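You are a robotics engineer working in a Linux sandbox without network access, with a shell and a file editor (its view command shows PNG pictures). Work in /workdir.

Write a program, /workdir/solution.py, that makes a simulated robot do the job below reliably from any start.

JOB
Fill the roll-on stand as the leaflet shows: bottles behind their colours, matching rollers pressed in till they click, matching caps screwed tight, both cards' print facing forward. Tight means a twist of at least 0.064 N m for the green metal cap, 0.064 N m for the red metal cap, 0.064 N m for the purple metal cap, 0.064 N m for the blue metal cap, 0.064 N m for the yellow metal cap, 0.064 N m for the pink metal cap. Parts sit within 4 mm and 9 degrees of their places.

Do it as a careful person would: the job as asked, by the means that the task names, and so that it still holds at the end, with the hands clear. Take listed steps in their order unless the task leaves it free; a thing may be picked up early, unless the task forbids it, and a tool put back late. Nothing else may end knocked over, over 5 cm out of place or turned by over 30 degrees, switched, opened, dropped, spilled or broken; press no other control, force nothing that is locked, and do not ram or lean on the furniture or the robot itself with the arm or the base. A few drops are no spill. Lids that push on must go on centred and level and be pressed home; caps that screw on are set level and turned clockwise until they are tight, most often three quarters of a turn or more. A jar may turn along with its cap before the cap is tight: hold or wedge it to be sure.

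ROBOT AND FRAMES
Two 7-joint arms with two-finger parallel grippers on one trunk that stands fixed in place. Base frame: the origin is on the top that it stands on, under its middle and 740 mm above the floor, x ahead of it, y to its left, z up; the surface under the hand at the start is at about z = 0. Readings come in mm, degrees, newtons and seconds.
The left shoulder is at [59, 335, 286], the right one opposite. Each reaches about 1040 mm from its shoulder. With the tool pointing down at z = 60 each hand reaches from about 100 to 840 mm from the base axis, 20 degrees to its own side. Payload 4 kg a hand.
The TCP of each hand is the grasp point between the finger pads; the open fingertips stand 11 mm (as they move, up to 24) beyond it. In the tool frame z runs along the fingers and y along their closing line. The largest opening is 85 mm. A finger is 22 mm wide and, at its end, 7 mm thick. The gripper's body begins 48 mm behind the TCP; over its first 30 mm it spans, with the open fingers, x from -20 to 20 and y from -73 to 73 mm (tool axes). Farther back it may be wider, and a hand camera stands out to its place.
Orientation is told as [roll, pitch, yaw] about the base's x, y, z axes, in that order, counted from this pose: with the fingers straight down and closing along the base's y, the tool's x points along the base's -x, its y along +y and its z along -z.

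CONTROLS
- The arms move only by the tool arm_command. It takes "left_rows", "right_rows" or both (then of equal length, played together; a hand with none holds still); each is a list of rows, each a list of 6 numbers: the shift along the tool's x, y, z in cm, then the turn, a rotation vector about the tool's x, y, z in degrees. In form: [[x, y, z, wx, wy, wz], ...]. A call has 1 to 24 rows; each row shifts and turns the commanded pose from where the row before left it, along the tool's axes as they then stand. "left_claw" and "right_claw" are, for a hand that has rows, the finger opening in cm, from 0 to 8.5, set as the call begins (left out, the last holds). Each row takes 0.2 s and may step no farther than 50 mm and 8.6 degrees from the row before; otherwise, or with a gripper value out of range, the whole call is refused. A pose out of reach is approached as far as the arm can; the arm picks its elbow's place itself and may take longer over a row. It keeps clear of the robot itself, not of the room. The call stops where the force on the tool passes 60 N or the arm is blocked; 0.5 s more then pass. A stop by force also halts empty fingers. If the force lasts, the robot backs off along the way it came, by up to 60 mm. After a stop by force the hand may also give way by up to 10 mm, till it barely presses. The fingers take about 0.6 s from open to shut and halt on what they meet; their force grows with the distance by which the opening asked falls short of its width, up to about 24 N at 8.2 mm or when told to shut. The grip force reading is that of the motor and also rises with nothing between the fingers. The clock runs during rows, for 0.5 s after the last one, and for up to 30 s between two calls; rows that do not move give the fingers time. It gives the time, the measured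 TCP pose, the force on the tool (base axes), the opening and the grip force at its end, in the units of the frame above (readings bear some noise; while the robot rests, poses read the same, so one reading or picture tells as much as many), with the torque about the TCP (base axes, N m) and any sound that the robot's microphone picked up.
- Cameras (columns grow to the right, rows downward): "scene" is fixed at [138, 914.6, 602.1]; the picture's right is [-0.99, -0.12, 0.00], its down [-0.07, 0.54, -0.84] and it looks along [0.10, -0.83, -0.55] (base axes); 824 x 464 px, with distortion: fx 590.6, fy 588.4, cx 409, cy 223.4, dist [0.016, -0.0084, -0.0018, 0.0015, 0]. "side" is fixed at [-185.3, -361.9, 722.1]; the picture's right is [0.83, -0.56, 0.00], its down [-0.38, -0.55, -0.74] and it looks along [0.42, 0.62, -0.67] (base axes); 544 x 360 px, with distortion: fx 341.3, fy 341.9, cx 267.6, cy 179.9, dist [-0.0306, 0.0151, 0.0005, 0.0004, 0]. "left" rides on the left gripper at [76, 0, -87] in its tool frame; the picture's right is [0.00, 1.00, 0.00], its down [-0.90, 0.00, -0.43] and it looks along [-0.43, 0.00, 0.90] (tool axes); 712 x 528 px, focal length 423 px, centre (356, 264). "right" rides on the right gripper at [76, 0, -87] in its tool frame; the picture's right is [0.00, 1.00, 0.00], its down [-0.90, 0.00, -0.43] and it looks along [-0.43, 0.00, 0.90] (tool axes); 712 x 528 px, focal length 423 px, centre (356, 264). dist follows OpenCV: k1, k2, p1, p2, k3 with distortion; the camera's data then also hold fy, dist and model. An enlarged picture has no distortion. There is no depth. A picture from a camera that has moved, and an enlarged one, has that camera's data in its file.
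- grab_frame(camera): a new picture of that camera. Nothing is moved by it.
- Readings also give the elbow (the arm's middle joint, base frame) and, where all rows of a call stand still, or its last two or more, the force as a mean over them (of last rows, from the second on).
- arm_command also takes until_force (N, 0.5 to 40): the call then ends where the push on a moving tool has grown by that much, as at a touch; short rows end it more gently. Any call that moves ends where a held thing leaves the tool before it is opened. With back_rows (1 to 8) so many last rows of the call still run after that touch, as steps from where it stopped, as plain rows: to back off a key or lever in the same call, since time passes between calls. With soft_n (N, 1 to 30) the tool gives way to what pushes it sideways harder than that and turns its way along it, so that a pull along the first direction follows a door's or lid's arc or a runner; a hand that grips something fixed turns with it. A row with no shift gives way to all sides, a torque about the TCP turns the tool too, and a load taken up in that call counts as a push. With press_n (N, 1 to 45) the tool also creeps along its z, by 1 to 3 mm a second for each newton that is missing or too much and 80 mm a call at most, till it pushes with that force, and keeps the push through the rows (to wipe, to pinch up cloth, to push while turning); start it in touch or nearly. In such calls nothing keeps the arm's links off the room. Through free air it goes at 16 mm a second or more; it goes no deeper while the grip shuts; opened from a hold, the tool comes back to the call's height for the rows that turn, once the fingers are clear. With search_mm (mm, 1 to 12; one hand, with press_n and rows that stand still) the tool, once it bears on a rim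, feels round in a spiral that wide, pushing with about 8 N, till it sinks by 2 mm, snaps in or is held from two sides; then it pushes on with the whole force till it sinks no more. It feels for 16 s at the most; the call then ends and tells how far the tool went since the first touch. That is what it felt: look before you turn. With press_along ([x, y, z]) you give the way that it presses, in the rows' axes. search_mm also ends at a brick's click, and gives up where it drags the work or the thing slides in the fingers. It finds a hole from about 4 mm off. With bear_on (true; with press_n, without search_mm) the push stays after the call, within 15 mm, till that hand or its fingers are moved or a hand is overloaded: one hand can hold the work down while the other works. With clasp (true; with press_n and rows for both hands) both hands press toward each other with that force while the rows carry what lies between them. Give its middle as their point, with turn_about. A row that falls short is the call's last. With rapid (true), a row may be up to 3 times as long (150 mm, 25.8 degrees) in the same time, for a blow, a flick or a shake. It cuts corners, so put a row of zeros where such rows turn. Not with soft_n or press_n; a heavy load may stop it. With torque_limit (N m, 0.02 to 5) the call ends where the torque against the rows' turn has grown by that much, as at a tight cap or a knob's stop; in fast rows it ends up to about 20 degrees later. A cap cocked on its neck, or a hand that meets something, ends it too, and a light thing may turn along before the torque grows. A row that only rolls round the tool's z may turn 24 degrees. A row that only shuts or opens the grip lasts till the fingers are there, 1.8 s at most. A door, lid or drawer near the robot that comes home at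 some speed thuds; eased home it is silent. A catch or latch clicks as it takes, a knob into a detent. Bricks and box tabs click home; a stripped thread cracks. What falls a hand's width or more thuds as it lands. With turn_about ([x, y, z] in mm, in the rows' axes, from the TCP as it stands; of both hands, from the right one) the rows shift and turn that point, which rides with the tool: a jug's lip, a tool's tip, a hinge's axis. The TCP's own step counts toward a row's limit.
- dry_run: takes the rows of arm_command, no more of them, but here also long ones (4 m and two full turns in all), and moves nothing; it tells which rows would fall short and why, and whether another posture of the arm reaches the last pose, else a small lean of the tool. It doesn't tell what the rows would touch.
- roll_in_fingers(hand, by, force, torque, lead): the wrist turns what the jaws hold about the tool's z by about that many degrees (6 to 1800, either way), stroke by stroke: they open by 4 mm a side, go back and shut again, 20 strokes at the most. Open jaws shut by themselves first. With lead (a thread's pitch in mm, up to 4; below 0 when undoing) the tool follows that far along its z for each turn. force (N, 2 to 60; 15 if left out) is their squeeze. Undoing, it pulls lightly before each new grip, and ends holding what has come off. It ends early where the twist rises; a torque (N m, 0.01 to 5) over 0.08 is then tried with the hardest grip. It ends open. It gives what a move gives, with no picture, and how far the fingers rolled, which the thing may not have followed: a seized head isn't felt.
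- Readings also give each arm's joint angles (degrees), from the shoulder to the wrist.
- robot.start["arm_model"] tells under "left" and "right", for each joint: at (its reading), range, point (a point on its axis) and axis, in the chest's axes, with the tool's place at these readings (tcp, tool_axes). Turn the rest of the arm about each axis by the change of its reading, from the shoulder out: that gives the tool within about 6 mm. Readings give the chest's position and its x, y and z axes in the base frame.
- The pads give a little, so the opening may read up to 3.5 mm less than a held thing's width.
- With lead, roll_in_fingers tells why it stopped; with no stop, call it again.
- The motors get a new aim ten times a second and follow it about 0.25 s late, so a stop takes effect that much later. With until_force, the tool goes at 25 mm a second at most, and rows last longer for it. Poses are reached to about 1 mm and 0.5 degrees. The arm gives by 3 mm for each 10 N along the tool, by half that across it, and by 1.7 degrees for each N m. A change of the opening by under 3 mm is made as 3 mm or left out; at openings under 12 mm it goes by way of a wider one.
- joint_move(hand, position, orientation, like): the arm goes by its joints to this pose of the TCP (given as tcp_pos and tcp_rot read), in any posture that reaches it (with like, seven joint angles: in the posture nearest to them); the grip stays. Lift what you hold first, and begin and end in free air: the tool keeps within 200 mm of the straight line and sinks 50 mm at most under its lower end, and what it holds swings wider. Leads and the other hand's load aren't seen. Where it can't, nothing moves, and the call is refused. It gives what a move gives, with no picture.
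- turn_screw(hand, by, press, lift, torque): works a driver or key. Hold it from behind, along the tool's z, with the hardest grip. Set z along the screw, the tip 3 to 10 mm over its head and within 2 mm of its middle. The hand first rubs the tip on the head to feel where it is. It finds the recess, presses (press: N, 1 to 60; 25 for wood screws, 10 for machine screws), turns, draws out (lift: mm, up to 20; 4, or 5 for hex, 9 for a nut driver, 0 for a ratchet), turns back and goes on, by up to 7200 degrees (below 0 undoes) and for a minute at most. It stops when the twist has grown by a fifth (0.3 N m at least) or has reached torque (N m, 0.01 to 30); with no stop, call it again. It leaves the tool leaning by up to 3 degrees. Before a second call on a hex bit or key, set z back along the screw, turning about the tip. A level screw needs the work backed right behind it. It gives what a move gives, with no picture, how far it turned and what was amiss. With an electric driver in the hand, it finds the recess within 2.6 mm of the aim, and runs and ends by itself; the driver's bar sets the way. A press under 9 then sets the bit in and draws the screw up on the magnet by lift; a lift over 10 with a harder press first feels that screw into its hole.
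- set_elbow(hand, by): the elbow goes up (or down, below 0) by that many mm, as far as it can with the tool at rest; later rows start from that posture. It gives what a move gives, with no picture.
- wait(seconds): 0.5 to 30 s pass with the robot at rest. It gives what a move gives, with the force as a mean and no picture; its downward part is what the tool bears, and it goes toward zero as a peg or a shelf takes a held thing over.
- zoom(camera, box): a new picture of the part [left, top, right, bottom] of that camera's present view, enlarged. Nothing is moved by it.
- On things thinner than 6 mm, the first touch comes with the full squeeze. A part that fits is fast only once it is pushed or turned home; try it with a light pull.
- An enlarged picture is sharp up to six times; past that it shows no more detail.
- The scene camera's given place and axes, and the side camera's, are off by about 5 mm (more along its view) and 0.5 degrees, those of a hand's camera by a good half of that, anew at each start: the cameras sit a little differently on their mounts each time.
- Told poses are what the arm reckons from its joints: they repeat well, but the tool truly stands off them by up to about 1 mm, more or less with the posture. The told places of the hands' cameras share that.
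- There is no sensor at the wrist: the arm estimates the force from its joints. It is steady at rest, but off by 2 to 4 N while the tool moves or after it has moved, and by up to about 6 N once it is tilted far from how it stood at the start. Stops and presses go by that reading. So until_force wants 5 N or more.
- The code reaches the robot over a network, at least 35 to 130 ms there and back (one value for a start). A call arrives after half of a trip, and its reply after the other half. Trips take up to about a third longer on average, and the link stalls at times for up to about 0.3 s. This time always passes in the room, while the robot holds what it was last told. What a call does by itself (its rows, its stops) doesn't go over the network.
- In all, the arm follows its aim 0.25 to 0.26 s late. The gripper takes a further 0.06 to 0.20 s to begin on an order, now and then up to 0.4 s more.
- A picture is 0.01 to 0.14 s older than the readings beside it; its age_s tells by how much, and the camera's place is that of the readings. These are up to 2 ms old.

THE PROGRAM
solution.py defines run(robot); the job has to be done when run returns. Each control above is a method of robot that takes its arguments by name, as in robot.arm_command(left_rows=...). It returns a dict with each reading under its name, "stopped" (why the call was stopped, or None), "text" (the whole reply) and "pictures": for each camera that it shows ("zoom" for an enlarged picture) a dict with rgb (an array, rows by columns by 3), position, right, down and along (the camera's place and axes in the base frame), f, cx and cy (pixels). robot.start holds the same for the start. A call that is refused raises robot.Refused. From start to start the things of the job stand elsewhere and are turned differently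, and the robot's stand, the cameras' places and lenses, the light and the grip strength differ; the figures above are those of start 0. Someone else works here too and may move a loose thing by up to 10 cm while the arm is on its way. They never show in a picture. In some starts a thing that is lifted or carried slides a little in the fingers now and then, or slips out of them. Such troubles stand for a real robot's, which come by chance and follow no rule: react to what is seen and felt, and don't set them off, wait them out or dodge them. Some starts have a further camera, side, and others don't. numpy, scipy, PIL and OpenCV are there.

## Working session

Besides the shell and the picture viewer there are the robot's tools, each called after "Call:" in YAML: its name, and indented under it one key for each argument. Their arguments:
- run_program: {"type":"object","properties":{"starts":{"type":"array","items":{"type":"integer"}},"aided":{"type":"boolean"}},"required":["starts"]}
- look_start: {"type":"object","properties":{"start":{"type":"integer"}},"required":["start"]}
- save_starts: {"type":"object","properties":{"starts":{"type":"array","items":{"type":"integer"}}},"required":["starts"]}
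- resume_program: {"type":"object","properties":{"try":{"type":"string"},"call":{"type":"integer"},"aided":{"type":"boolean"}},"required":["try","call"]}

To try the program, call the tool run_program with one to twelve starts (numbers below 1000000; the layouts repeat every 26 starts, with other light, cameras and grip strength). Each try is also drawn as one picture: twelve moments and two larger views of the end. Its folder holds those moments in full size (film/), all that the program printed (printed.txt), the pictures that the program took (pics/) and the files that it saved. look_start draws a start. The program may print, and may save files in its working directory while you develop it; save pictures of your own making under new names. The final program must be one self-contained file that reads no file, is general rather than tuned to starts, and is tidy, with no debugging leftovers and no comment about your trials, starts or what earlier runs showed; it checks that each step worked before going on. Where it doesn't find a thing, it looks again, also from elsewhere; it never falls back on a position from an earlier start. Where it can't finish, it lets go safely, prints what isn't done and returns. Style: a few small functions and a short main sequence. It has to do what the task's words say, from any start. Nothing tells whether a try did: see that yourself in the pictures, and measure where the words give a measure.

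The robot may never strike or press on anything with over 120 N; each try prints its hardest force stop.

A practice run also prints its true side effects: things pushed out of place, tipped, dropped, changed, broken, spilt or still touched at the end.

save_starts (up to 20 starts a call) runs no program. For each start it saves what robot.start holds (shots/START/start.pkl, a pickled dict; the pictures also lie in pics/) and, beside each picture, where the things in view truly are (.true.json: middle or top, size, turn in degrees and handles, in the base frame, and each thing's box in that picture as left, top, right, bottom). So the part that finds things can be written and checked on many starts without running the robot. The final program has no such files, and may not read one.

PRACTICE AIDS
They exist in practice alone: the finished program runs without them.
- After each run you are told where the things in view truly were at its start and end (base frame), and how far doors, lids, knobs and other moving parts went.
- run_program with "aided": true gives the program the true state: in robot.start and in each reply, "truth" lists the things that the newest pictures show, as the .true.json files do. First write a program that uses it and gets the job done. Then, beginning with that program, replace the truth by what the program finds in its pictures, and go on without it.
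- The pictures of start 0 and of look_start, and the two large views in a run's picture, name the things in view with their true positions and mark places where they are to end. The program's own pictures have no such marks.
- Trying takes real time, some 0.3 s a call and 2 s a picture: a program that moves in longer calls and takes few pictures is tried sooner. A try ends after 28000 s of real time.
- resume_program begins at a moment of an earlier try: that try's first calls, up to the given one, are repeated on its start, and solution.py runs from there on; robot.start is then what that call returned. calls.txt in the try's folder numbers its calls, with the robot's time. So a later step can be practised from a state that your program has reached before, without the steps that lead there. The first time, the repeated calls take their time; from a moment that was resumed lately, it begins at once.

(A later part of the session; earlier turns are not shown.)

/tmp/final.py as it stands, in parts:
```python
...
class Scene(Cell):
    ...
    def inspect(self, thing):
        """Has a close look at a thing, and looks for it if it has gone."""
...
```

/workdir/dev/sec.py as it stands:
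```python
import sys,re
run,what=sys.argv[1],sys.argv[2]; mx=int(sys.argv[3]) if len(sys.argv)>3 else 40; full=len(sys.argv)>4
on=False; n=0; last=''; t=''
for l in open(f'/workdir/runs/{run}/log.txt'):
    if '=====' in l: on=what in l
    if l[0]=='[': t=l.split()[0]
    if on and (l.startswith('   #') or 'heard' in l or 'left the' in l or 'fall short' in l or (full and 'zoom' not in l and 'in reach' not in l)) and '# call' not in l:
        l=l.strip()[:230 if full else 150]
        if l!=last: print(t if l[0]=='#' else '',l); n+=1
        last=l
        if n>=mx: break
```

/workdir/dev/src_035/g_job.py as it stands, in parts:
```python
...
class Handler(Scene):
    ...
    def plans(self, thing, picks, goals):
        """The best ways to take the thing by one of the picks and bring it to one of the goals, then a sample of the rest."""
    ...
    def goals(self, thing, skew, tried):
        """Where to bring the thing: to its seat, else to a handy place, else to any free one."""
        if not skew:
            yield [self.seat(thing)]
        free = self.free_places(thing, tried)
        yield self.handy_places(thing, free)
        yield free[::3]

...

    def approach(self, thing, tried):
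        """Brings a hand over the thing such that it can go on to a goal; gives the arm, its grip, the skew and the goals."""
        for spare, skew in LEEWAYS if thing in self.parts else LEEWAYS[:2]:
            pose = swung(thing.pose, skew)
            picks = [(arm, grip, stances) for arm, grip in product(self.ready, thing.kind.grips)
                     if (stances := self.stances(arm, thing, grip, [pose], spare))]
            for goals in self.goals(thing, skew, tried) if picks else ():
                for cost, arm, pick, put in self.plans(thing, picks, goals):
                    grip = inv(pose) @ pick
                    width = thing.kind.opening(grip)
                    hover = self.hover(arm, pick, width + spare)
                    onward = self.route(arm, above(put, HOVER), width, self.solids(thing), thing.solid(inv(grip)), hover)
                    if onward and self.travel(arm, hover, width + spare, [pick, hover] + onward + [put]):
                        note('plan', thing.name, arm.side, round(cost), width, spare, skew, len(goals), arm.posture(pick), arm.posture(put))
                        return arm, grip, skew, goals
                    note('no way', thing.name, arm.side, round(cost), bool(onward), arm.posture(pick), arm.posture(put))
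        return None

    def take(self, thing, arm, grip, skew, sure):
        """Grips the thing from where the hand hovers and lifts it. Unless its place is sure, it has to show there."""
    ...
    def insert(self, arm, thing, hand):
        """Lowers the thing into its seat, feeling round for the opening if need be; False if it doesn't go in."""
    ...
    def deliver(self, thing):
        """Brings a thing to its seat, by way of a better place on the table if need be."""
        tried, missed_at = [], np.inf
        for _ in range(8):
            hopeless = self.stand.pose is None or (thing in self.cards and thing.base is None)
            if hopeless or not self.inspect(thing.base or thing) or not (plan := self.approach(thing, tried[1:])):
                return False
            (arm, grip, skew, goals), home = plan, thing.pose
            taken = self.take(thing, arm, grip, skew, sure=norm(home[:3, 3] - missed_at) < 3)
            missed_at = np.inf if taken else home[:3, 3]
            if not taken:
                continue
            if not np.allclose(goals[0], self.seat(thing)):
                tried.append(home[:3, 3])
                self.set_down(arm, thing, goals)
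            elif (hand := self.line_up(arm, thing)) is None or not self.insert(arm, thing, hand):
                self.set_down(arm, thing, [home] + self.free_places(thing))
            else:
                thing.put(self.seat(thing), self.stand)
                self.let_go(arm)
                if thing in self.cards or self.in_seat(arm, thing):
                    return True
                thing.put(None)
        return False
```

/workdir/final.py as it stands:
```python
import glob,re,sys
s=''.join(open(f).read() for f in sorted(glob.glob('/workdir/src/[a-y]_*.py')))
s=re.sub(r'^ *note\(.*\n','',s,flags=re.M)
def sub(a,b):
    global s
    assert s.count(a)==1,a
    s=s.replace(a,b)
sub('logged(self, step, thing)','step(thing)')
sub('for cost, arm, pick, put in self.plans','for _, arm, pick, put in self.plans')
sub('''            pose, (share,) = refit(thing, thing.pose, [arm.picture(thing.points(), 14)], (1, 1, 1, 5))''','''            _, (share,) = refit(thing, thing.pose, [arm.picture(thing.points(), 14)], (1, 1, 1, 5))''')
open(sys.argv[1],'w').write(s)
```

View /tmp/ends.png

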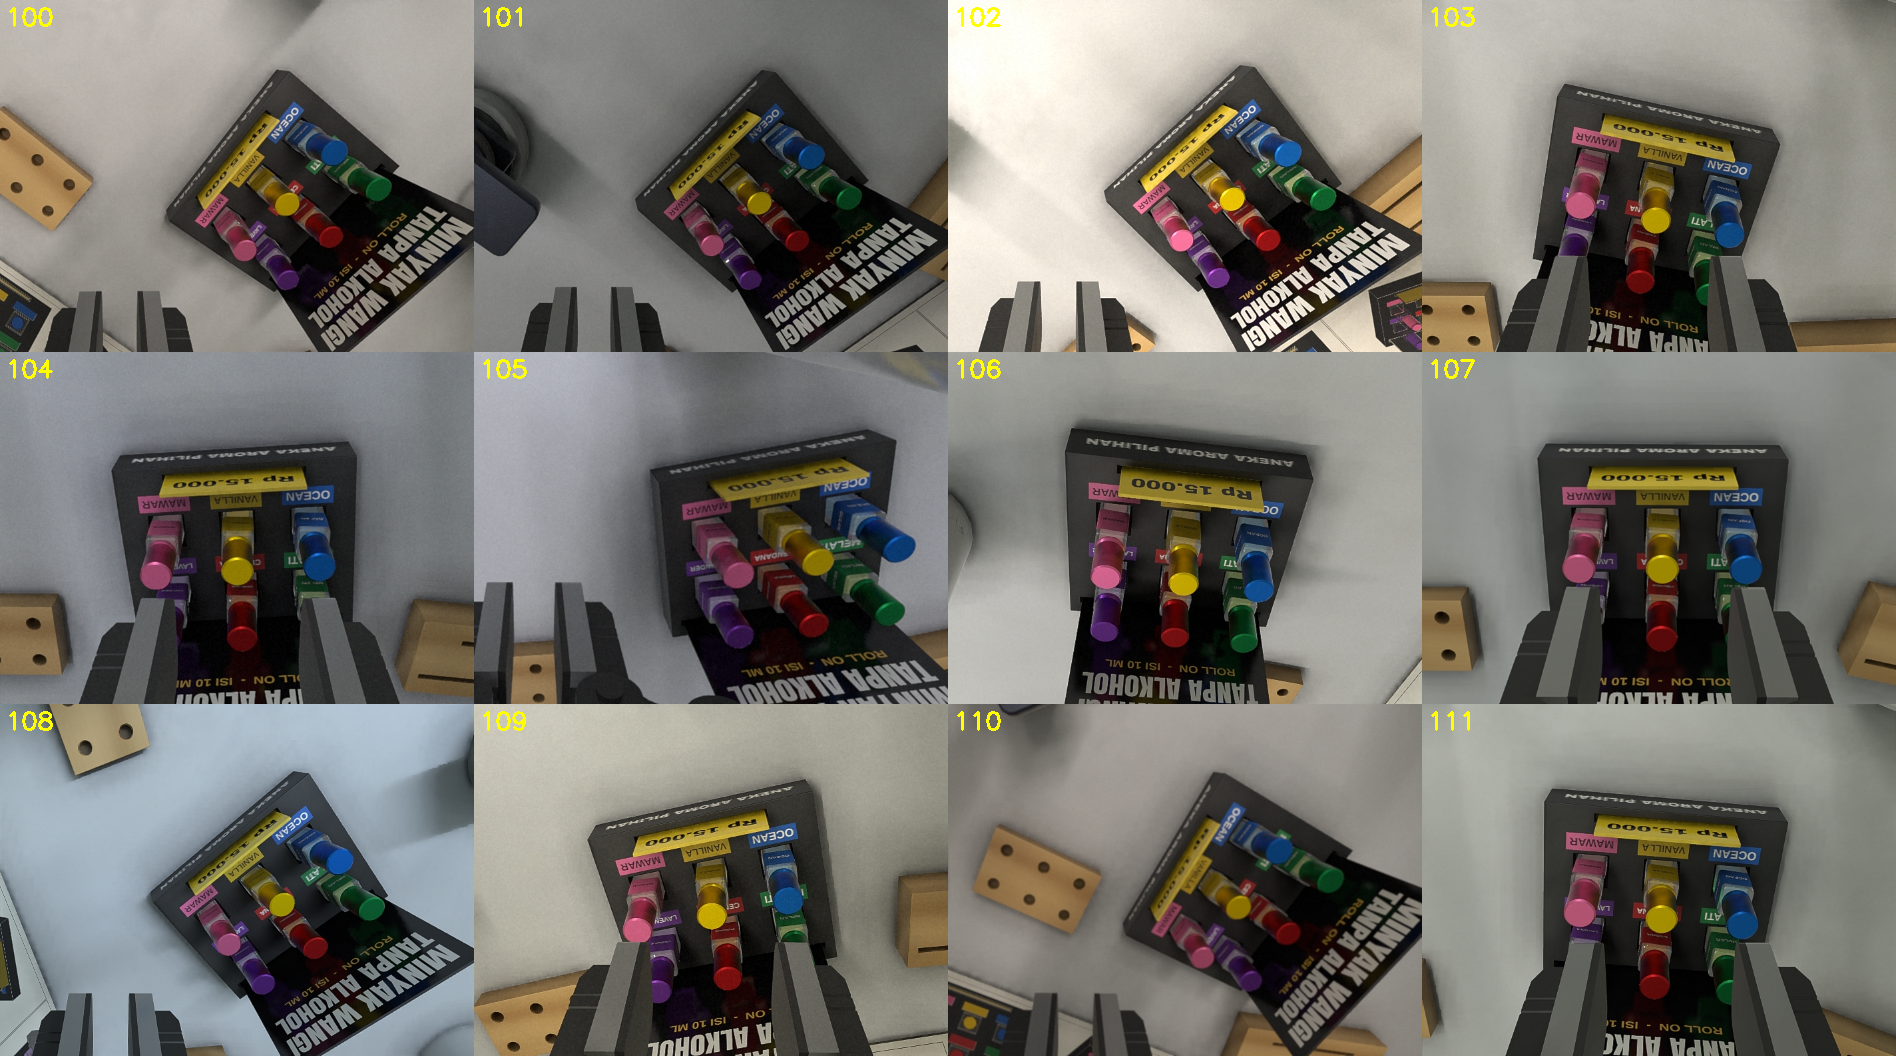

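```bash
cd /workdir; for f in runs/035_*/log.txt; do echo $f clicks $(grep -c "# pressed.* True" $f) twist $(grep -c "# rolled.* True" $f) rolls $(grep "# rolled" $f | awk '{printf "%s ",$3}'); done; grep -m1 "rose to the torque" runs/035_start100/log.txt | cut -c1-700; grep "#" runs/035_start105/log.txt | grep -v "# call\|# check\|# took\|# stand\|# lowered\|# in hand\|# locate\|# seated\|# stroke\|# rolled\|# screw\|# pressed\|calibrate" | cut -c1-150 | head -120
```

```text
runs/035_start100/log.txt clicks 6 twist 6 rolls 20.0 26.0 20.0 20.0 20.0 20.0
runs/035_start101/log.txt clicks 6 twist 6 rolls 20.0 20.0 20.0 20.0 20.0 20.0
runs/035_start102/log.txt clicks 6 twist 6 rolls 20.0 20.0 25.0 20.0 20.0 20.0
runs/035_start103/log.txt clicks 6 twist 6 rolls 20.0 26.0 20.0 20.0 20.0 20.0
runs/035_start104/log.txt clicks 6 twist 6 rolls 20.0 20.0 20.0 20.0 20.0 20.0
runs/035_start105/log.txt clicks 6 twist 6 rolls 20.0 20.0 20.0 20.0 20.0 20.0
runs/035_start106/log.txt clicks 6 twist 6 rolls 20.0 20.0 20.0 20.0 20.0 20.0
runs/035_start107/log.txt clicks 6 twist 6 rolls 20.0 20.0 20.0 20.0 20.0 20.0
runs/035_start108/log.txt clicks 6 twist 6 rolls 20.0 20.0 26.0 20.0 20.0 20.0
runs/035_start109/log.txt clicks 6 twist 6 rolls 20.0 20.0 20.0 20.0 19.0 20.0
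runs/035_start110/log.txt clicks 6 twist 6 rolls 20.0 20.0 20.0 19.0 20.0 20.0
runs/035_start111/log.txt clicks 6 twist 6 rolls 20.0 20.0 20.0 20.0 20.0 20.0
[1091.0] roll_ r n0 p[149.3 155.  103.4] r[  0.   0. -24.] F-0.2 w28.4 J[74. 38. -8. 93.  6. 49. 72.] {'hand': 'right', 'by': 55, 'force': 24, 'torque': 0.075, 'lead': 2.0} ['fingers rolled: 20.0', 'strokes: 2', 'stopped: the twist at the wrist rose to the torque asked for']
   # make way right 30 -89 83
   # make way left 30 -78 107
   # make way left 30 17 104
   # make way right 30 -89 115
   # ===== deliver yellow bottle
   # make way left 30 -51 94
   # plan yellow bottle right 35 20 14 0 1 [  78.8  680.9   38.1    0.    -0.  -106.5] [  74.4  600.4   46.4    0.    -0.  -114.2]
   # ===== deliver green bottle
   # make way right 30 -111 198
   # plan green bottle left 29 20 14 0 1 [  6.5 249.1  37.9   0.   -0.   43.8] [-18.3 240.5  46.4   0.   -0.   68.7]
   # ===== deliver red bottle
   # plan red bottle left 38 20 14 0 1 [ 12.6 288.5  38.  -17.6  -9.6 106. ] [ -5.2 271.9  46.4 -15.4  12.8  55.5]
   # plan red bottle left 37 20 14 0 1 [ 12.6 286.9  38.  -17.3 -10.  107.3] [ -5.2 271.9  46.4 -15.4  12.8  55.5]
   # plan red bottle left 37 20 14 0 1 [ 12.5 286.9  38.  -17.3 -10.  107.5] [ -5.2 271.9  46.4 -15.4  12.8  55.5]
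   # plan red bottle left 37 20 14 0 1 [ 12.6 286.8  38.  -17.4  -9.9 107.1] [ -5.2 271.9  46.4 -15.4  12.8  55.5]
   # plan red bottle left 37 20 14 0 1 [ 12.6 287.5  38.  -17.4  -9.9 107.1] [ -5.2 271.9  46.4 -15.4  12.8  55.5]
   # plan red bottle left 37 20 14 0 1 [ 12.6 287.   38.  -17.3 -10.  107.4] [ -5.2 271.9  46.4 -15.4  12.8  55.5]
   # plan red bottle left 37 20 14 0 1 [ 12.6 286.9  38.  -17.3 -10.  107.4] [ -5.2 271.9  46.4 -15.4  12.8  55.5]
   # plan red bottle left 37 20 14 0 1 [ 12.6 287.5  38.  -17.4  -9.9 107.1] [ -5.2 271.9  46.4 -15.4  12.8  55.5]
   # FAILED deliver red bottle
   # ===== deliver purple bottle
   # plan purple bottle left 49 20 14 0 1 [  6.7 374.8  37.9   5.3  19.3 -22.1] [-14.4 247.9  46.4 -15.4  12.8  64.6]
   # ===== deliver pink bottle
   # plan pink bottle left 42 20 14 0 1 [ -7.2 362.5  37.9  17.1  10.4 -51.3] [-41.3 290.4  46.4  12.8  15.4   1.5]
   # ===== deliver blue bottle
   # plan blue bottle left 45 20 14 0 1 [ 18.2 441.5  37.8   2.3  19.9 -24.9] [  9.1 267.7  46.4 -15.5  12.7  41.7]
   # ===== deliver red bottle
   # plan red bottle left 38 20 14 0 1 [ 12.6 285.4  38.  -17.3 -10.  107.5] [ -5.4 272.8  46.4 -15.5  12.6  56.3]
   # ===== deliver green roller
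   # make way left 30 -96 59
   # plan green roller right 86 12.4 14 0 1 [ 75.1 536.1   6.8   4.4  34.7  97.7] [ 93.  485.9  78.2  19.7 -51.4 107.9]
   # ===== deliver red roller
   # plan red roller right 44 20 14 0 28 [ 54.5 351.6   2.4   0.   -0.   63.2] [ 55.3 560.9   2.7  -0.    0.  -55.3]
   # set down red roller True 20.4 [378.5 131.6   2.4]
   # make way right 30 -135 -49
   # make way right 30 -49 -50
   # no way red roller left 74 True [-51.3 496.9   6.9  35.   -0.  141.2] [-42.2 494.6  78.2  44.   33.1 -10.8]
   # plan red roller right 28 12.4 14 0 28 [ 48.  464.8   4.4  20.   -0.   42. ] [ 47.9 465.1   4.4  20.   -0.   42.1]
   # set down red roller True 12.4 [372.7 130.    4.5]
   # make way right 30 -129 -30
   # make way right 30 -30 -48
   # no way red roller left 74 True [-51.1 497.5   6.9  35.    0.  141.1] [-42.2 494.6  78.2  44.   33.1 -10.8]
   # plan red roller left 40 20 14 0 28 [-33.  363.6   2.7  -0.    0.   33. ] [  5.1 309.8   2.7  -0.    0.   -5.1]
   # set down red roller True 20.4 [368.2 357.6   2.6]
   # make way left 30 -97 101
   # plan red roller right 50 12.4 14 0 1 [ 57.5 590.7   6.9  35.    0.1  32.6] [ 97.8 518.3  78.2   6.6 -54.6  89.1]
   # ===== deliver purple roller
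   # plan purple roller right 22 12.4 14 0 28 [ 59.5 492.2   0.5   0.    0.  -74.1] [  57.1  518.1    0.6    0.    -0.  -102.1]
   # set down purple roller True 12.1 [340.9 103.8   0.4]
   # plan purple roller right 54 12.4 14 0 1 [ 77.9 444.2   6.9  -0.  -35.  -77.9] [  43.3  370.8   78.2   51.2   20.  -111.9]
   # ===== deliver blue roller
   # plan blue roller right 54 12.4 14 8 28 [  82.7  461.1    4.3   18.1    8.5 -147.6] [ 83.  500.    4.4  -0.   20.  -83. ]
   # set down blue roller True 12.4 [  6.5 166.7   4.2]
   # plan blue roller right 71 12.4 14 0 1 [ 74.8 508.2   6.9   1.1  35.  103.3] [ 96.9 517.1  78.2  20.2 -51.1 104.7]
   # ===== deliver yellow roller
   # plan yellow roller right 81 12.4 14 0 28 [  80.6  490.9    4.3   19.4    4.9 -156.5] [ 63.9 576.8   4.4 -20.    0.   26.1]
   # set down yellow roller True 12.4 [314.   75.    4.2]
   # make way right 30 -128 -47
   # make way right 30 -47 -47
   # no way yellow roller left 83 True [-60.1 510.8   6.9  35.   -0.  150.1] [-102.8  253.3   78.2   32.8  -44.1  -40.5]
   # plan yellow roller right 21 20 14 0 28 [ 57.2 483.2   2.7  -0.    0.  -57.2] [ 57.2 482.7   2.7  -0.    0.  -57.2]
   # set down yellow roller True 20.4 [322.2  75.5   2.5]
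   # make way right 30 -124 -47
   # make way right 30 -47 -47
   # no way yellow roller left 83 True [-60.1 511.4   6.9  35.   -0.1 150.1] [-102.8  253.3   78.2   32.8  -44.1  -40.5]
   # plan yellow roller right 25 20 14 0 28 [ 58.6 475.2   2.7  -0.    0.  -58.7] [ 61.8 524.5   2.7  -0.    0.  -61.8]
   # set down yellow roller True 20.4 [307.8 132.7   2.2]
   # make way right 30 -120 -47
   # make way right 30 -47 -51
   # no way yellow roller left 88 True [-56.5 463.    6.9  35.   -0.  146.5] [-102.8  253.3   78.2   32.8  -44.1  -40.5]
   # plan yellow roller right 20 20 14 0 28 [ 61.8 525.5   2.7  -0.    0.  -61.8] [ 61.8 524.5   2.7  -0.    0.  -61.8]
   # set down yellow roller True 20.4 [308.  132.5   3. ]
   # make way right 30 -121 -45
   # make way right 30 -45 -52
   # no way yellow roller left 88 True [-56.6 463.3   6.9  35.   -0.  146.5] [-102.8  253.3   78.2   32.8  -44.1  -40.5]
   # plan yellow roller right 27 20 14 0 28 [ 61.8 524.8   2.7  -0.    0.  -61.8] [ 56.6 552.6   2.7  -0.    0.  -56.6]
   # set down yellow roller True 20.4 [365.  132.1   2.6]
   # make way right 30 -118 -67
   # make way right 30 -67 -68
   # no way yellow roller left 80 True [-51.2 497.4   6.9  35.    0.  141.2] [-102.8  253.3   78.2   32.8  -44.1  -40.5]
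   # plan yellow roller right 28 12.4 14 0 28 [ 47.9 465.4   4.4  20.    0.   42.1] [ 47.9 465.1   4.4  20.   -0.   42.1]
   # set down yellow roller True 12.4 [372.2 130.    4.6]
   # make way right 30 -125 -68
   # make way right 30 -68 -68
   # no way yellow roller left 80 True [-51.2 497.2   6.9  35.   -0.1 141. ] [-102.8  253.3   78.2   32.8  -44.1  -40.5]
   # plan yellow roller left 38 20 14 0 28 [-33.  363.5   2.7  -0.    0.   32.9] [  5.1 309.8   2.7  -0.    0.   -5.1]
   # set down yellow roller True 20.4 [369.4 357.6   2.9]
   # make way left 30 -99 107
   # plan yellow roller right 56 12.4 14 0 1 [ 57.6 590.5   6.9  35.   -0.1  32.3] [ 97.8 416.8  78.2  32.8 -44.1 118.9]
   # ===== deliver pink roller
   # plan pink roller right 46 20 14 0 28 [ 62.4 372.4   4.6 -13.9   5.7   5.4] [ 56.4 511.5   2.7   0.    0.   33.6]
   # set down pink roller True 20.4 [342.9  96.7   2.3]
   # plan pink roller right 79 12.4 14 0 1 [ 83.3 430.    8.4   0.5 -45.  -82.7] [100.1 583.5  77.1  -6.7 -44.5  71.4]
   # ===== press green roller
   # make way right 30 -94 197
   # ===== press red roller
   # ===== press purple roller
   # ===== press blue roller
   # make way left 30 -116 102
   # ===== press yellow roller
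   # ===== press pink roller
   # ===== deliver green cap
   # plan green cap right 46 18.7 14 0 32 [ 98.  522.2   4.2 -19.   -6.1   9.9] [ 83.3 499.8   4.4  -0.   20.  -83.3]
   # set down green cap True 18.4 [  4.6 167.1   3.9]
   # make way left 30 30 75
   # plan green cap right 76 18.7 14 0 1 [ 74.7 515.2   6.9  -0.3  35.  105.7] [ 94.  555.6  84.1   6.1 -54.7  92.4]
   # ===== deliver red cap
   # plan red cap right 29 18.7 14 0 32 [ 90.4 464.4   3.3   0.    0.   -1.8] [ 86.5 467.4   3.5   0.   -0.   93.5]
   # set down red cap True 18.0 [ 89.3 137.4   3.7]
   # plan red cap right 65 18.7 14 0 1 [ 64.6 516.5   6.9  -0.2  35.  115.8] [ 97.4 521.8  84.1   6.  -54.7  88.9]
   # ===== deliver purple cap
   # plan purple cap right 23 18.7 14 0 1 [ 78.1 487.6  12.    0.   -0.  -10.1] [ 71.3 538.2  80.4   0.   -0.   10.5]
   # ===== deliver blue cap
   # plan blue cap right 48 18.7 14 0 1 [ 69.2 420.7  11.9  -7.2  18.7 -48.1] [  62.5  612.4   80.4   12.5   15.6 -101.2]
   # ===== deliver yellow cap
   # plan yellow cap right 25 18.7 14 0 1 [  64.3  482.3   12.     0.    -0.  -116.7] [ 74.2 599.9  80.4   0.   -0.  -67.8]
   # ===== deliver pink cap
   # plan pink cap right 31 30 14 0 32 [ 79.6 391.5   3.9  -0.    0.  -45.6] [ 78.2 412.3   4.3  -0.   -0.   11.8]
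   # set down pink cap True 29.9 [144.1  74.    4.2]
   # plan pink cap right 77 18.7 14 0 1 [ 52.1 517.3   8.4  -0.1  45.  128.1] [ 97.9 404.3  81.5  26.7 -36.2 118.5]
```

```bash
cd /workdir; python3 dev/sec.py 035_start105 'deliver red bottle' 22 1 | cut -c1-260; python3 dev/sec.py 035_start107 'deliver yellow bottle' 22 | cut -c1-260; python3 dev/sec.py 035_start107 'deliver green roller' 22 | cut -c1-260;  python3 dev/sec.py 035_start110 'deliver blue cap' 22 | cut -c1-260; python3 dev/sec.py 035_start106 'deliver blue bottle' 30 | cut -c1-200
```

```text
[200.2] # ===== deliver red bottle
 [202.3] arm_c l n5 p[305.8 332.5 155.3] r[  -0.   -0. -110.] F0.1 w28.7 J[-24.   7. -25. 133.   5.  41. -75.]
[202.3] # check red bottle [396.2 292.9  33.5] [ 0.1 -1.1  0.1] [ 0.   0.  -0.5] 1.0
 [205.6] arm_c l n10 p[391.8 300.6 105.6] r[  0. -20. -61.] F2.2 w33.7 J[-33.  23. -26. 132. -24.  21. -87.] {'left_claw': 3.4}
[205.6] # plan red bottle left 38 20 14 0 1 [ 12.6 288.5  38.  -17.6  -9.6 106. ] [ -5.2 271.9  46.4 -15.4  12.8  55.5]
[205.6] # check red bottle [396.8 293.1  33.6] [0.6 0.1 0.1] [0.  0.  2.1] 1.0
 [207.5] arm_c l n4 p[385.4 314.  190.7] r[ -0. -22. -60.] F1.7 w33.7 J[-42.  10. -28. 126. -25.  42. -86.]
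[207.5] # check red bottle [396.8 293.8  33.5] [0.1 0.8 0.1] [ 0.   0.  -0.8] 1.0
 [209.5] arm_c l n4 p[392.4 300.9 105.1] r[ -0. -20. -60.] F0.8 w33.7 J[-34.  24. -27. 133. -25.  21. -87.] {'left_claw': 3.4}
[209.5] # plan red bottle left 37 20 14 0 1 [ 12.6 286.9  38.  -17.3 -10.  107.3] [ -5.2 271.9  46.4 -15.4  12.8  55.5]
[209.5] # check red bottle [397.2 293.4  33.5] [ 0.4 -0.4  0.1] [0.  0.  1.5] 0.88
 [211.5] arm_c l n4 p[385.6 314.7 190.9] r[  0. -22. -60.] F2.4 w33.7 J[-40.  10. -26. 127. -26.  42. -85.]
[211.5] # check red bottle [397.1 293.6  33.5] [-0.1  0.1  0.1] [ 0.   0.  -1.4] 1.0
 [213.6] arm_c l n4 p[393.1 300.5 105.1] r[  0. -20. -60.] F3.2 w33.7 J[-34.  24. -27. 133. -24.  20. -88.] {'left_claw': 3.4}
[213.6] # plan red bottle left 37 20 14 0 1 [ 12.5 286.9  38.  -17.3 -10.  107.5] [ -5.2 271.9  46.4 -15.4  12.8  55.5]
[213.6] # check red bottle [397.2 293.5  33.5] [ 0.1 -0.1  0.1] [0.  0.  1.5] 1.0
 [215.4] arm_c l n4 p[385.6 314.3 190.4] r[  0. -22. -60.] F3.4 w33.7 J[-41.  10. -26. 127. -26.  42. -86.]
[215.4] # check red bottle [396.4 293.4  33.5] [-0.8 -0.1  0.1] [ 0.   0.  -1.8] 1.0
 [217.4] arm_c l n4 p[391.8 300.1 105.3] r[ -0. -20. -60.] F1.5 w33.7 J[-35.  24. -28. 133. -24.  21. -88.] {'left_claw': 3.4}
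[217.4] # plan red bottle left 37 20 14 0 1 [ 12.6 286.8  38.  -17.4  -9.9 107.1] [ -5.2 271.9  46.4 -15.4  12.8  55.5]
[217.4] # check red bottle [397.5 293.4  33.5] [ 1.1 -0.   0.1] [0.  0.  1.8] 0.88
 [219.3] arm_c l n4 p[385.8 314.3 190.9] r[  0. -22. -60.] F1.7 w33.7 J[-42.  10. -27. 127. -26.  41. -86.]
[214.6] # ===== deliver yellow bottle
[217.2] # check yellow bottle [216.6 342.3  33.3] [-1.6 -0.2 -0. ] [ 0.   0.  -1.3] 1.0
[223.2] # plan yellow bottle right 46 20 14 0 1 [ 72.3 588.6  37.9  19.6   4.   29.3] [ 82.9 473.1  45.3   0.4 -20.  -81.9]
[223.2] # check yellow bottle [216.6 342.3  33.4] [0. 0. 0.] [0. 0. 0.] 0.0
[226.0] # check yellow bottle [217.5 342.3  33.3] [ 0.8 -0.  -0. ] [ 0.   0.  -0.8] 0.67
[228.8] # plan yellow bottle right 43 20 14 0 1 [ 72.3 588.1  37.9  19.6   3.7  28.5] [ 82.9 473.1  45.3   0.4 -20.  -81.9]
[228.8] # check yellow bottle [217.3 342.2  33.3] [-0.1 -0.2 -0. ] [ 0.   0.  -0.8] 0.83
[233.8] # took yellow bottle [-0.2  0.3 -0.1] [-0.3 -0.1 -0.1] 20.0
[239.8] # stand [0.9 0.3 0.1 0.1] 1.0
[243.3] # in hand yellow bottle [ 0.1 -0.2  1.1] 1.0 None
[243.3] # stand [ 0.  -0.   0.1 -0. ] 1.0
[253.9] # lowered to 0.3 aim -2.5
[256.1] # seated yellow bottle [0. 0. 0.] 0.0
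[258.5] # seated yellow bottle [0.4 0.5 0. ] 0.58
[328.7] # ===== deliver green roller
[330.8] # check green roller [359.7 209.3   6. ] [-0.3 -0.7  0. ] [ 0.  -0.   0.3] 1.0
[335.1] # plan green roller left 20 20 14 0 24 [-21.6 330.2   2.6  -0.    0.   14.8] [-19.3 366.6   2.7  -0.    0.   19.3]
[335.1] # check green roller [360.  209.1   6. ] [ 0.3 -0.3  0.1] [-0.  -0.   0.2] 1.0
[340.1] # took green roller [ 0.3  0.1 -0.7] [-0.  -0.   0.1] 20.3
[346.7] # lowered to 1.1 aim -1.5
[346.7] # set down green roller True 20.3 [406.5 208.3   3.1]
[350.6] # check green roller [399.  208.2   6.2] [ 0.3 -0.3  0.1] [ 0.   0.  -0.1] 1.0
[354.4] # plan green roller left 65 12.4 14 0 1 [-42.5 459.8   6.9  35.   -0.  132.5] [-22.8 527.7  77.2  12.8  53.5   9.3]
[354.4] # check green roller [397.9 209.1   6.1] [-1.   0.9  0. ] [-0.  -0.   0.1] 1.0
[359.6] # took green roller [-0.2 -0.2  0.3] [-0.2 -0.  -0.1] 12.5
[370.4] # stand [-1.8 -0.2  0.2  0.6] 0.58
[371.6] # in hand green roller [0. 0. 0.] 0.0 None
[371.6] # stand [-0.5 -0.   0.1 -0.1] 0.49
[374.8] # lowered to 5.8 aim 2.5
[377.6] # lowered to 7.0 aim 4.5
[382.2] # lowered to 5.7 aim 2.5
[385.0] # lowered to 6.8 aim 4.5
[388.6] # lowered to 5.5 aim 2.5
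[391.4] # lowered to 7.1 aim 4.5
[397.4] # lowered to 0.2 aim -2.5
[399.6] # seated green roller [ 0.3  0.8 -0.8] 0.58
[1014.7] # ===== deliver blue cap
[1018.1] # check blue cap [ 74.8 -53.6   9.2] [ 0.1 -1.2  0. ] [-0.  -0.   0.5] 1.0
[1040.0] # make way right 30 -88 -11
[1042.7] # make way right 30 -11 -11
[1042.7] # no way blue cap left 47 True [-87.1 497.8   4.   19.9   1.9   2.4] [-97.  557.2   4.4  14.1 -14.1 -38. ]
[1046.4] # make way right 30 10 48
[1057.6] # plan blue cap left 97 30 14 0 32 [ -56.2  435.8    9.2   -4.2   44.8 -118.4] [-18.6 339.8   4.3   0.    0.  -71.4]
[1057.6] # check blue cap [ 75.1 -54.    9.3] [ 0.4 -0.5  0.2] [-0.   0.   0.6] 1.0
[1064.9] # took blue cap [ 0.1 -0.2  0.2] [0.4 0.1 0.1] 30.0
[1078.4] # lowered to -0.2 aim -2.5
[1078.4] # set down blue cap True 30.0 [382.2 222.2   4.2]
[1082.5] # check blue cap [382.3 224.9   9.4] [ 0.2 -2.2 -0.1] [0.  0.  0.4] 1.0
[1089.5] # make way left 30 -98 93
[1095.8] # plan blue cap right 57 18.7 14 0 1 [ 76.8 568.8   6.9   0.2 -35.  -76.4] [ 97.4 592.8  84.3 -27.9 -47.4  52.2]
[1095.8] # check blue cap [381.8 226.    9.4] [-0.6  1.1 -0.1] [ 0.  -0.  -0.3] 1.0
[1101.2] # took blue cap [ 0.3 -0.1 -0.3] [ 0.1  0.1 -0.1] 18.5
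[1110.6] # stand [ 0.3 -0.1 -0.1 -0.5] 1.0
[1111.9] # in hand blue cap [ 0.1  0.3 -0.7] 0.88 None
[1111.9] # stand [-0.7  0.3 -0.4 -0.1] 1.0
[1117.0] # lowered to 23.9 aim 23.9
[1123.0] # lowered to 26.3 aim 26.3
[1128.4] # lowered to 27.6 aim 27.6
[467.6] # ===== deliver blue bottle
[475.7] # make way left 30 -47 145
[479.1] # locate blue bottle [(0.23, [75.0, 87.0]), (0.23, [41.0, 64.0]), (0.19, [48.0, 73.0])]
[483.0] # locate blue bottle [(0.23, [385.0, 59.0]), (0.23, [75.0, 87.0]), (0.23, [41.0, 64.0])]
[487.9] # locate blue bottle [(0.29, [48.0, 73.0]), (0.25, [51.0, 73.0]), (0.23, [385.0, 59.0])]
[493.5] # locate blue bottle [(0.33, [46.0, 67.0]), (0.29, [48.0, 73.0]), (0.27, [45.0, 71.0])]
[496.7] # locate blue bottle [(0.35, [49.0, 75.0]), (0.33, [46.0, 67.0]), (0.31, [51.0, 66.0])]
[500.0] # locate blue bottle [(0.42, [50.0, 63.0]), (0.35, [49.0, 75.0]), (0.33, [46.0, 67.0])]
[504.9] # make way right 30 -20 145
[507.3] # locate blue bottle [(0.42, [50.0, 63.0]), (0.35, [49.0, 75.0]), (0.33, [46.0, 67.0])]
[511.5] # make way left 30 -57 196
[513.7] # locate blue bottle [(0.46, [50.0, 63.0]), (0.35, [49.0, 75.0]), (0.33, [75.0, 78.0])]
[517.9] # locate blue bottle [(0.46, [50.0, 63.0]), (0.38, [46.0, 67.0]), (0.35, [49.0, 75.0])]
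[535.8] # locate blue bottle [(0.46, [50.0, 63.0]), (0.38, [46.0, 67.0]), (0.33, [75.0, 78.0])]
[562.8] # make way right 30 -87 31
[567.6] # locate blue bottle [(0.46, [50.0, 63.0]), (0.38, [46.0, 67.0]), (0.33, [75.0, 78.0])]
[582.7] # locate blue bottle [(0.46, [50.0, 63.0]), (0.38, [46.0, 67.0]), (0.35, [54.0, 67.0])]
[591.5] # make way left 30 30 107
[594.6] # locate blue bottle [(0.46, [50.0, 63.0]), (0.38, [46.0, 67.0]), (0.35, [54.0, 67.0])]
[606.9] # make way right 30 -71 -46
[609.6] # make way right 30 -46 -47
[613.0] # make way right 30 -71 -54
[615.9] # make way right 30 -54 -53
[620.2] # make way right 30 -75 22
[634.6] # locate blue bottle [(0.46, [50.0, 63.0]), (0.38, [46.0, 67.0]), (0.35, [54.0, 67.0])]
[646.3] # locate blue bottle [(0.78, [359.0, 510.0]), (0.46, [50.0, 63.0]), (0.38, [46.0, 67.0])]
[650.3] # check blue bottle [359.  510.4  33.6] [-0.3  0.6  0. ] [0.  0.  2.5] 1.0
[651.9] # plan blue bottle left 42 20 14 0 1 [ 31.1 349.2  38.    0.   -0.  113.9] [-25.  251.   45.3   0.   -0.   78.2]
[651.9] # check blue bottle [358.8 510.6  33.6] [-0.2  0.1  0.1] [ 0.   0.  -1.8] 1.0
[657.0] # took blue bottle [-0.5 -0.1 -0. ] [-0.2 -0.  -0.1] 20.0
```

```bash
cd /workdir; awk '/^\[111[0-9]|^\[112[0-9]|^\[113[0-9]|^\[114[0-9]/' runs/035_start110/log.txt | grep -v zoom | cut -c1-330 | head -40; grep -h "out of reach" runs/03[45]*/log.txt | wc -l
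```

```text
[1110.6] arm_c r n2 p[202.5 129.4 135.7] r[ -0. -55. -30.] F0.4 w18.5 J[ 91.  58. -12.  73.  48.  96.  32.]  
[1111.9] arm_c r n2 p[203.2 129.8 132.7] r[ -0. -55. -31.] F0.4 w18.5 J[ 91.  58. -12.  72.  47.  96.  32.] {'until_force': 10} 
[1113.6] arm_c r n2 p[203.2 129.7 121.5] r[ -0. -55. -31.] F1.4 w18.5 J[ 91.  59. -12.  72.  48.  95.  32.] {'until_force': 10} 
[1114.7] arm_c r n2 p[202.7 131.  122.9] r[ -0. -55. -31.] F0.2 w18.5 J[ 91.  59. -12.  72.  48.  95.  32.]  
[1116.1] arm_c r n2 p[202.7 130.1 122.2] r[  0. -55. -31.] F0.6 w18.5 J[95. 58. -5. 73. 43. 92. 34.]  
[1117.0] arm_c r n1 p[202.7 130.1 122.1] r[  0. -55. -31.] F0.6 w18.5 J[95. 58. -5. 73. 43. 92. 34.]  
[1118.0] arm_c r n2 p[202.7 129.7 125.6] r[  0. -55. -31.] F-1.2 w18.5 J[95. 58. -5. 73. 43. 92. 34.]  
[1119.0] arm_c r n2 p[202.7 129.7 125.5] r[  0. -55. -31.] F-1.1 w18.5 J[95. 58. -5. 73. 43. 92. 34.] {'until_force': 10} 
[1120.1] arm_c r n2 p[202.6 129.8 124.4] r[  0. -55. -31.] F-0.3 w18.5 J[95. 58. -5. 73. 43. 92. 34.]  
[1121.1] arm_c r n2 p[202.6 129.8 124.5] r[  0. -55. -31.] F-0.2 w18.5 J[95. 58. -5. 73. 43. 92. 34.]  
[1122.1] arm_c r n2 p[202.6 129.8 124.5] r[  0. -55. -31.] F-0.2 w18.5 J[95. 58. -5. 73. 43. 92. 34.]  
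[1123.0] arm_c r n1 p[202.6 129.8 124.5] r[  0. -55. -31.] F-0.2 w18.5 J[95. 58. -5. 73. 43. 92. 34.]  
[1124.0] arm_c r n2 p[202.7 129.5 128.1] r[  0. -55. -31.] F-1.8 w18.5 J[95. 58. -5. 73. 43. 92. 35.]  
[1124.8] arm_c r n2 p[202.6 129.8 125.7] r[  0. -55. -31.] F-0.3 w18.5 J[95. 58. -5. 73. 43. 92. 34.] {'until_force': 10} 
[1125.7] arm_c r n2 p[202.6 129.8 125.8] r[  0. -55. -31.] F-0.2 w18.5 J[95. 58. -5. 73. 43. 92. 34.]  
[1126.5] arm_c r n2 p[202.6 129.8 125.8] r[  0. -55. -31.] F-0.3 w18.5 J[95. 58. -5. 73. 43. 92. 34.]  
[1127.5] arm_c r n2 p[202.6 129.8 125.8] r[  0. -55. -31.] F-0.2 w18.5 J[95. 58. -5. 73. 43. 92. 34.]  
[1128.4] arm_c r n1 p[202.6 129.8 125.8] r[  0. -55. -31.] F-0.2 w18.5 J[95. 58. -5. 73. 43. 92. 34.]  
[1129.4] arm_c r n2 p[202.5 130.1 129.6] r[  0. -55. -31.] F-0.7 w18.5 J[95. 58. -5. 73. 43. 92. 35.]  
[1130.3] arm_c r n2 p[202.5 130.2 127.1] r[ -0. -55. -31.] F-0.1 w18.5 J[95. 58. -4. 72. 43. 93. 35.] {'until_force': 10} 
[1131.1] arm_c r n2 p[202.3 130.3 127.3] r[  0. -55. -31.] F0.4 w18.5 J[95. 58. -5. 72. 43. 93. 35.]  
[1132.0] arm_c r n2 p[202.3 130.3 127.2] r[  0. -55. -31.] F0.4 w18.5 J[95. 58. -5. 72. 43. 93. 35.]  
[1132.8] arm_c r n2 p[202.3 130.3 127.2] r[  0. -55. -31.] F0.4 w18.5 J[95. 58. -5. 72. 43. 93. 35.]  
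[1133.6] arm_c r n1 p[202.3 130.3 127.2] r[  0. -55. -31.] F0.4 w18.5 J[95. 58. -5. 72. 43. 93. 35.]  
[1134.7] arm_c r n2 p[202.3 130.3 131.6] r[  0. -55. -31.] F-1.4 w18.5 J[95. 58. -5. 72. 43. 93. 35.]  
[1135.8] arm_c r n2 p[202.9 129.2 122.2] r[  0. -55. -31.] F1.6 w18.5 J[95. 59. -5. 72. 43. 92. 34.] {'until_force': 10} 
[1136.7] arm_c r n1 p[202.6 128.9 117.9] r[  0. -55. -31.] F0.7 w18.5 J[95. 59. -5. 73. 43. 91. 34.]  
[1137.5] arm_c r n1 p[202.8 129.1 115.7] r[  0. -55. -31.] F0.6 w18.5 J[95. 59. -5. 73. 43. 91. 34.]  
[1138.3] arm_c r n1 p[202.7 129.2 114.4] r[  0. -55. -31.] F0.6 w18.5 J[95. 59. -5. 73. 43. 91. 34.]  
[1139.2] arm_c r n1 p[202.7 129.2 110.8] r[  0. -55. -31.] F0.8 w18.5 J[95. 60. -5. 73. 43. 91. 34.]  
[1140.0] arm_c r n1 p[202.6 129.5 108. ] r[  0. -55. -31.] F0.8 w18.5 J[95. 60. -5. 73. 43. 91. 33.]  
[1140.8] arm_c r n1 p[202.5 129.6 104. ] r[  0. -55. -31.] F0.9 w18.5 J[95. 60. -5. 73. 43. 90. 33.]  
[1141.7] arm_c r n1 p[202.5 129.4 103.8] r[  0. -55. -31.] F0.9 w18.5 J[95. 60. -5. 73. 43. 90. 33.]  
[1143.1] arm_c r n3 p[202.5 129.5 103.8] r[  0. -55. -31.] F0.9 w27.1 J[95. 60. -5. 73. 43. 90. 33.] {'right_claw': 2.77} 
[1144.1] arm_c r n2 p[202.8 129.7 148.8] r[  0. -55. -31.] F-1.0 w27.1 J[95. 56. -5. 72. 43. 94. 36.]  
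[1144.1] dry_r r every row is in reach
[1145.7] arm_c r n2 p[215.4 110.1 151.1] r[ -5. -51. -24.] F0.0 w27.1 J[91. 52. -7. 79. 43. 89. 39.]  
[1146.7] set_e r n0 p[215.2 110.2 150.7] r[ -5. -51. -24.] F-0.1 w27.1 J[92. 52. -7. 79. 43. 89. 39.] {'hand': 'right', 'by': 300} 
0
```

```bash
cd /workdir; export OMP_NUM_THREADS=1; python3 - <<'E'
import sys; sys.path.insert(0,'dev')
from ed import *
sub('src/g_job.py',('''    def approach(self, thing, tried):
        """Brings a hand over the thing such that it can go on to a goal; gives the arm, its grip, the skew and the goals."""
''','''    def approach(self, thing, tried, passed_over):
        """Brings a hand over the thing such that it can go on to a goal, passing over so many of the best plans.

        Gives the arm, its grip, the skew and the goals, or None.
        """
'''),('self.plans(thing, picks, goals):','self.plans(thing, picks, goals)[passed_over:]:'),
('''        tried, missed_at = [], np.inf
''','''        tried, missed = [], []
'''),('''            if hopeless or not self.inspect(thing.base or thing) or not (plan := self.approach(thing, tried[1:])):
''','''            if hopeless or not self.inspect(thing.base or thing):
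                return False
            if not (plan := self.approach(thing, tried[1:], len(missed[1:]))):
'''),('''            taken = self.take(thing, arm, grip, skew, sure=norm(home[:3, 3] - missed_at) < 3)
            missed_at = np.inf if taken else home[:3, 3]
            if not taken:
                continue
''','''            if not self.take(thing, arm, grip, skew, sure=any(norm(home[:3, 3] - spot) < 3 for spot in missed)):
                missed.append(home[:3, 3])
                continue
            missed.clear()
'''))
E
./build.sh; sed -n '/def deliver/,/^$/p' src/g_job.py; python3 final.py /tmp/final.py; cd dev; timeout 300 python3 mock.py 0
```

```text
    def deliver(self, thing):
        """Brings a thing to its seat, by way of a better place on the table if need be."""
        tried, missed = [], []
        for _ in range(8):
            hopeless = self.stand.pose is None or (thing in self.cards and thing.base is None)
            if hopeless or not self.inspect(thing.base or thing):
                return False
            if not (plan := self.approach(thing, tried[1:], len(missed[1:]))):
                return False
            (arm, grip, skew, goals), home = plan, thing.pose
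            if not self.take(thing, arm, grip, skew, sure=any(norm(home[:3, 3] - spot) < 3 for spot in missed)):
                missed.append(home[:3, 3])
                continue
            missed.clear()
            if not np.allclose(goals[0], self.seat(thing)):
                tried.append(home[:3, 3])
                self.set_down(arm, thing, goals)
            elif (hand := self.line_up(arm, thing)) is None or not self.insert(arm, thing, hand):
                self.set_down(arm, thing, [home] + self.free_places(thing))
            else:
                thing.put(self.seat(thing), self.stand)
                self.let_go(arm)
                if thing in self.cards or self.in_seat(arm, thing):
                    return True
                thing.put(None)
        return False

0 bad [] t 862 worst 15 plans 23 noway 2 dry 0 limit 0 raises 19 cpu 63
```

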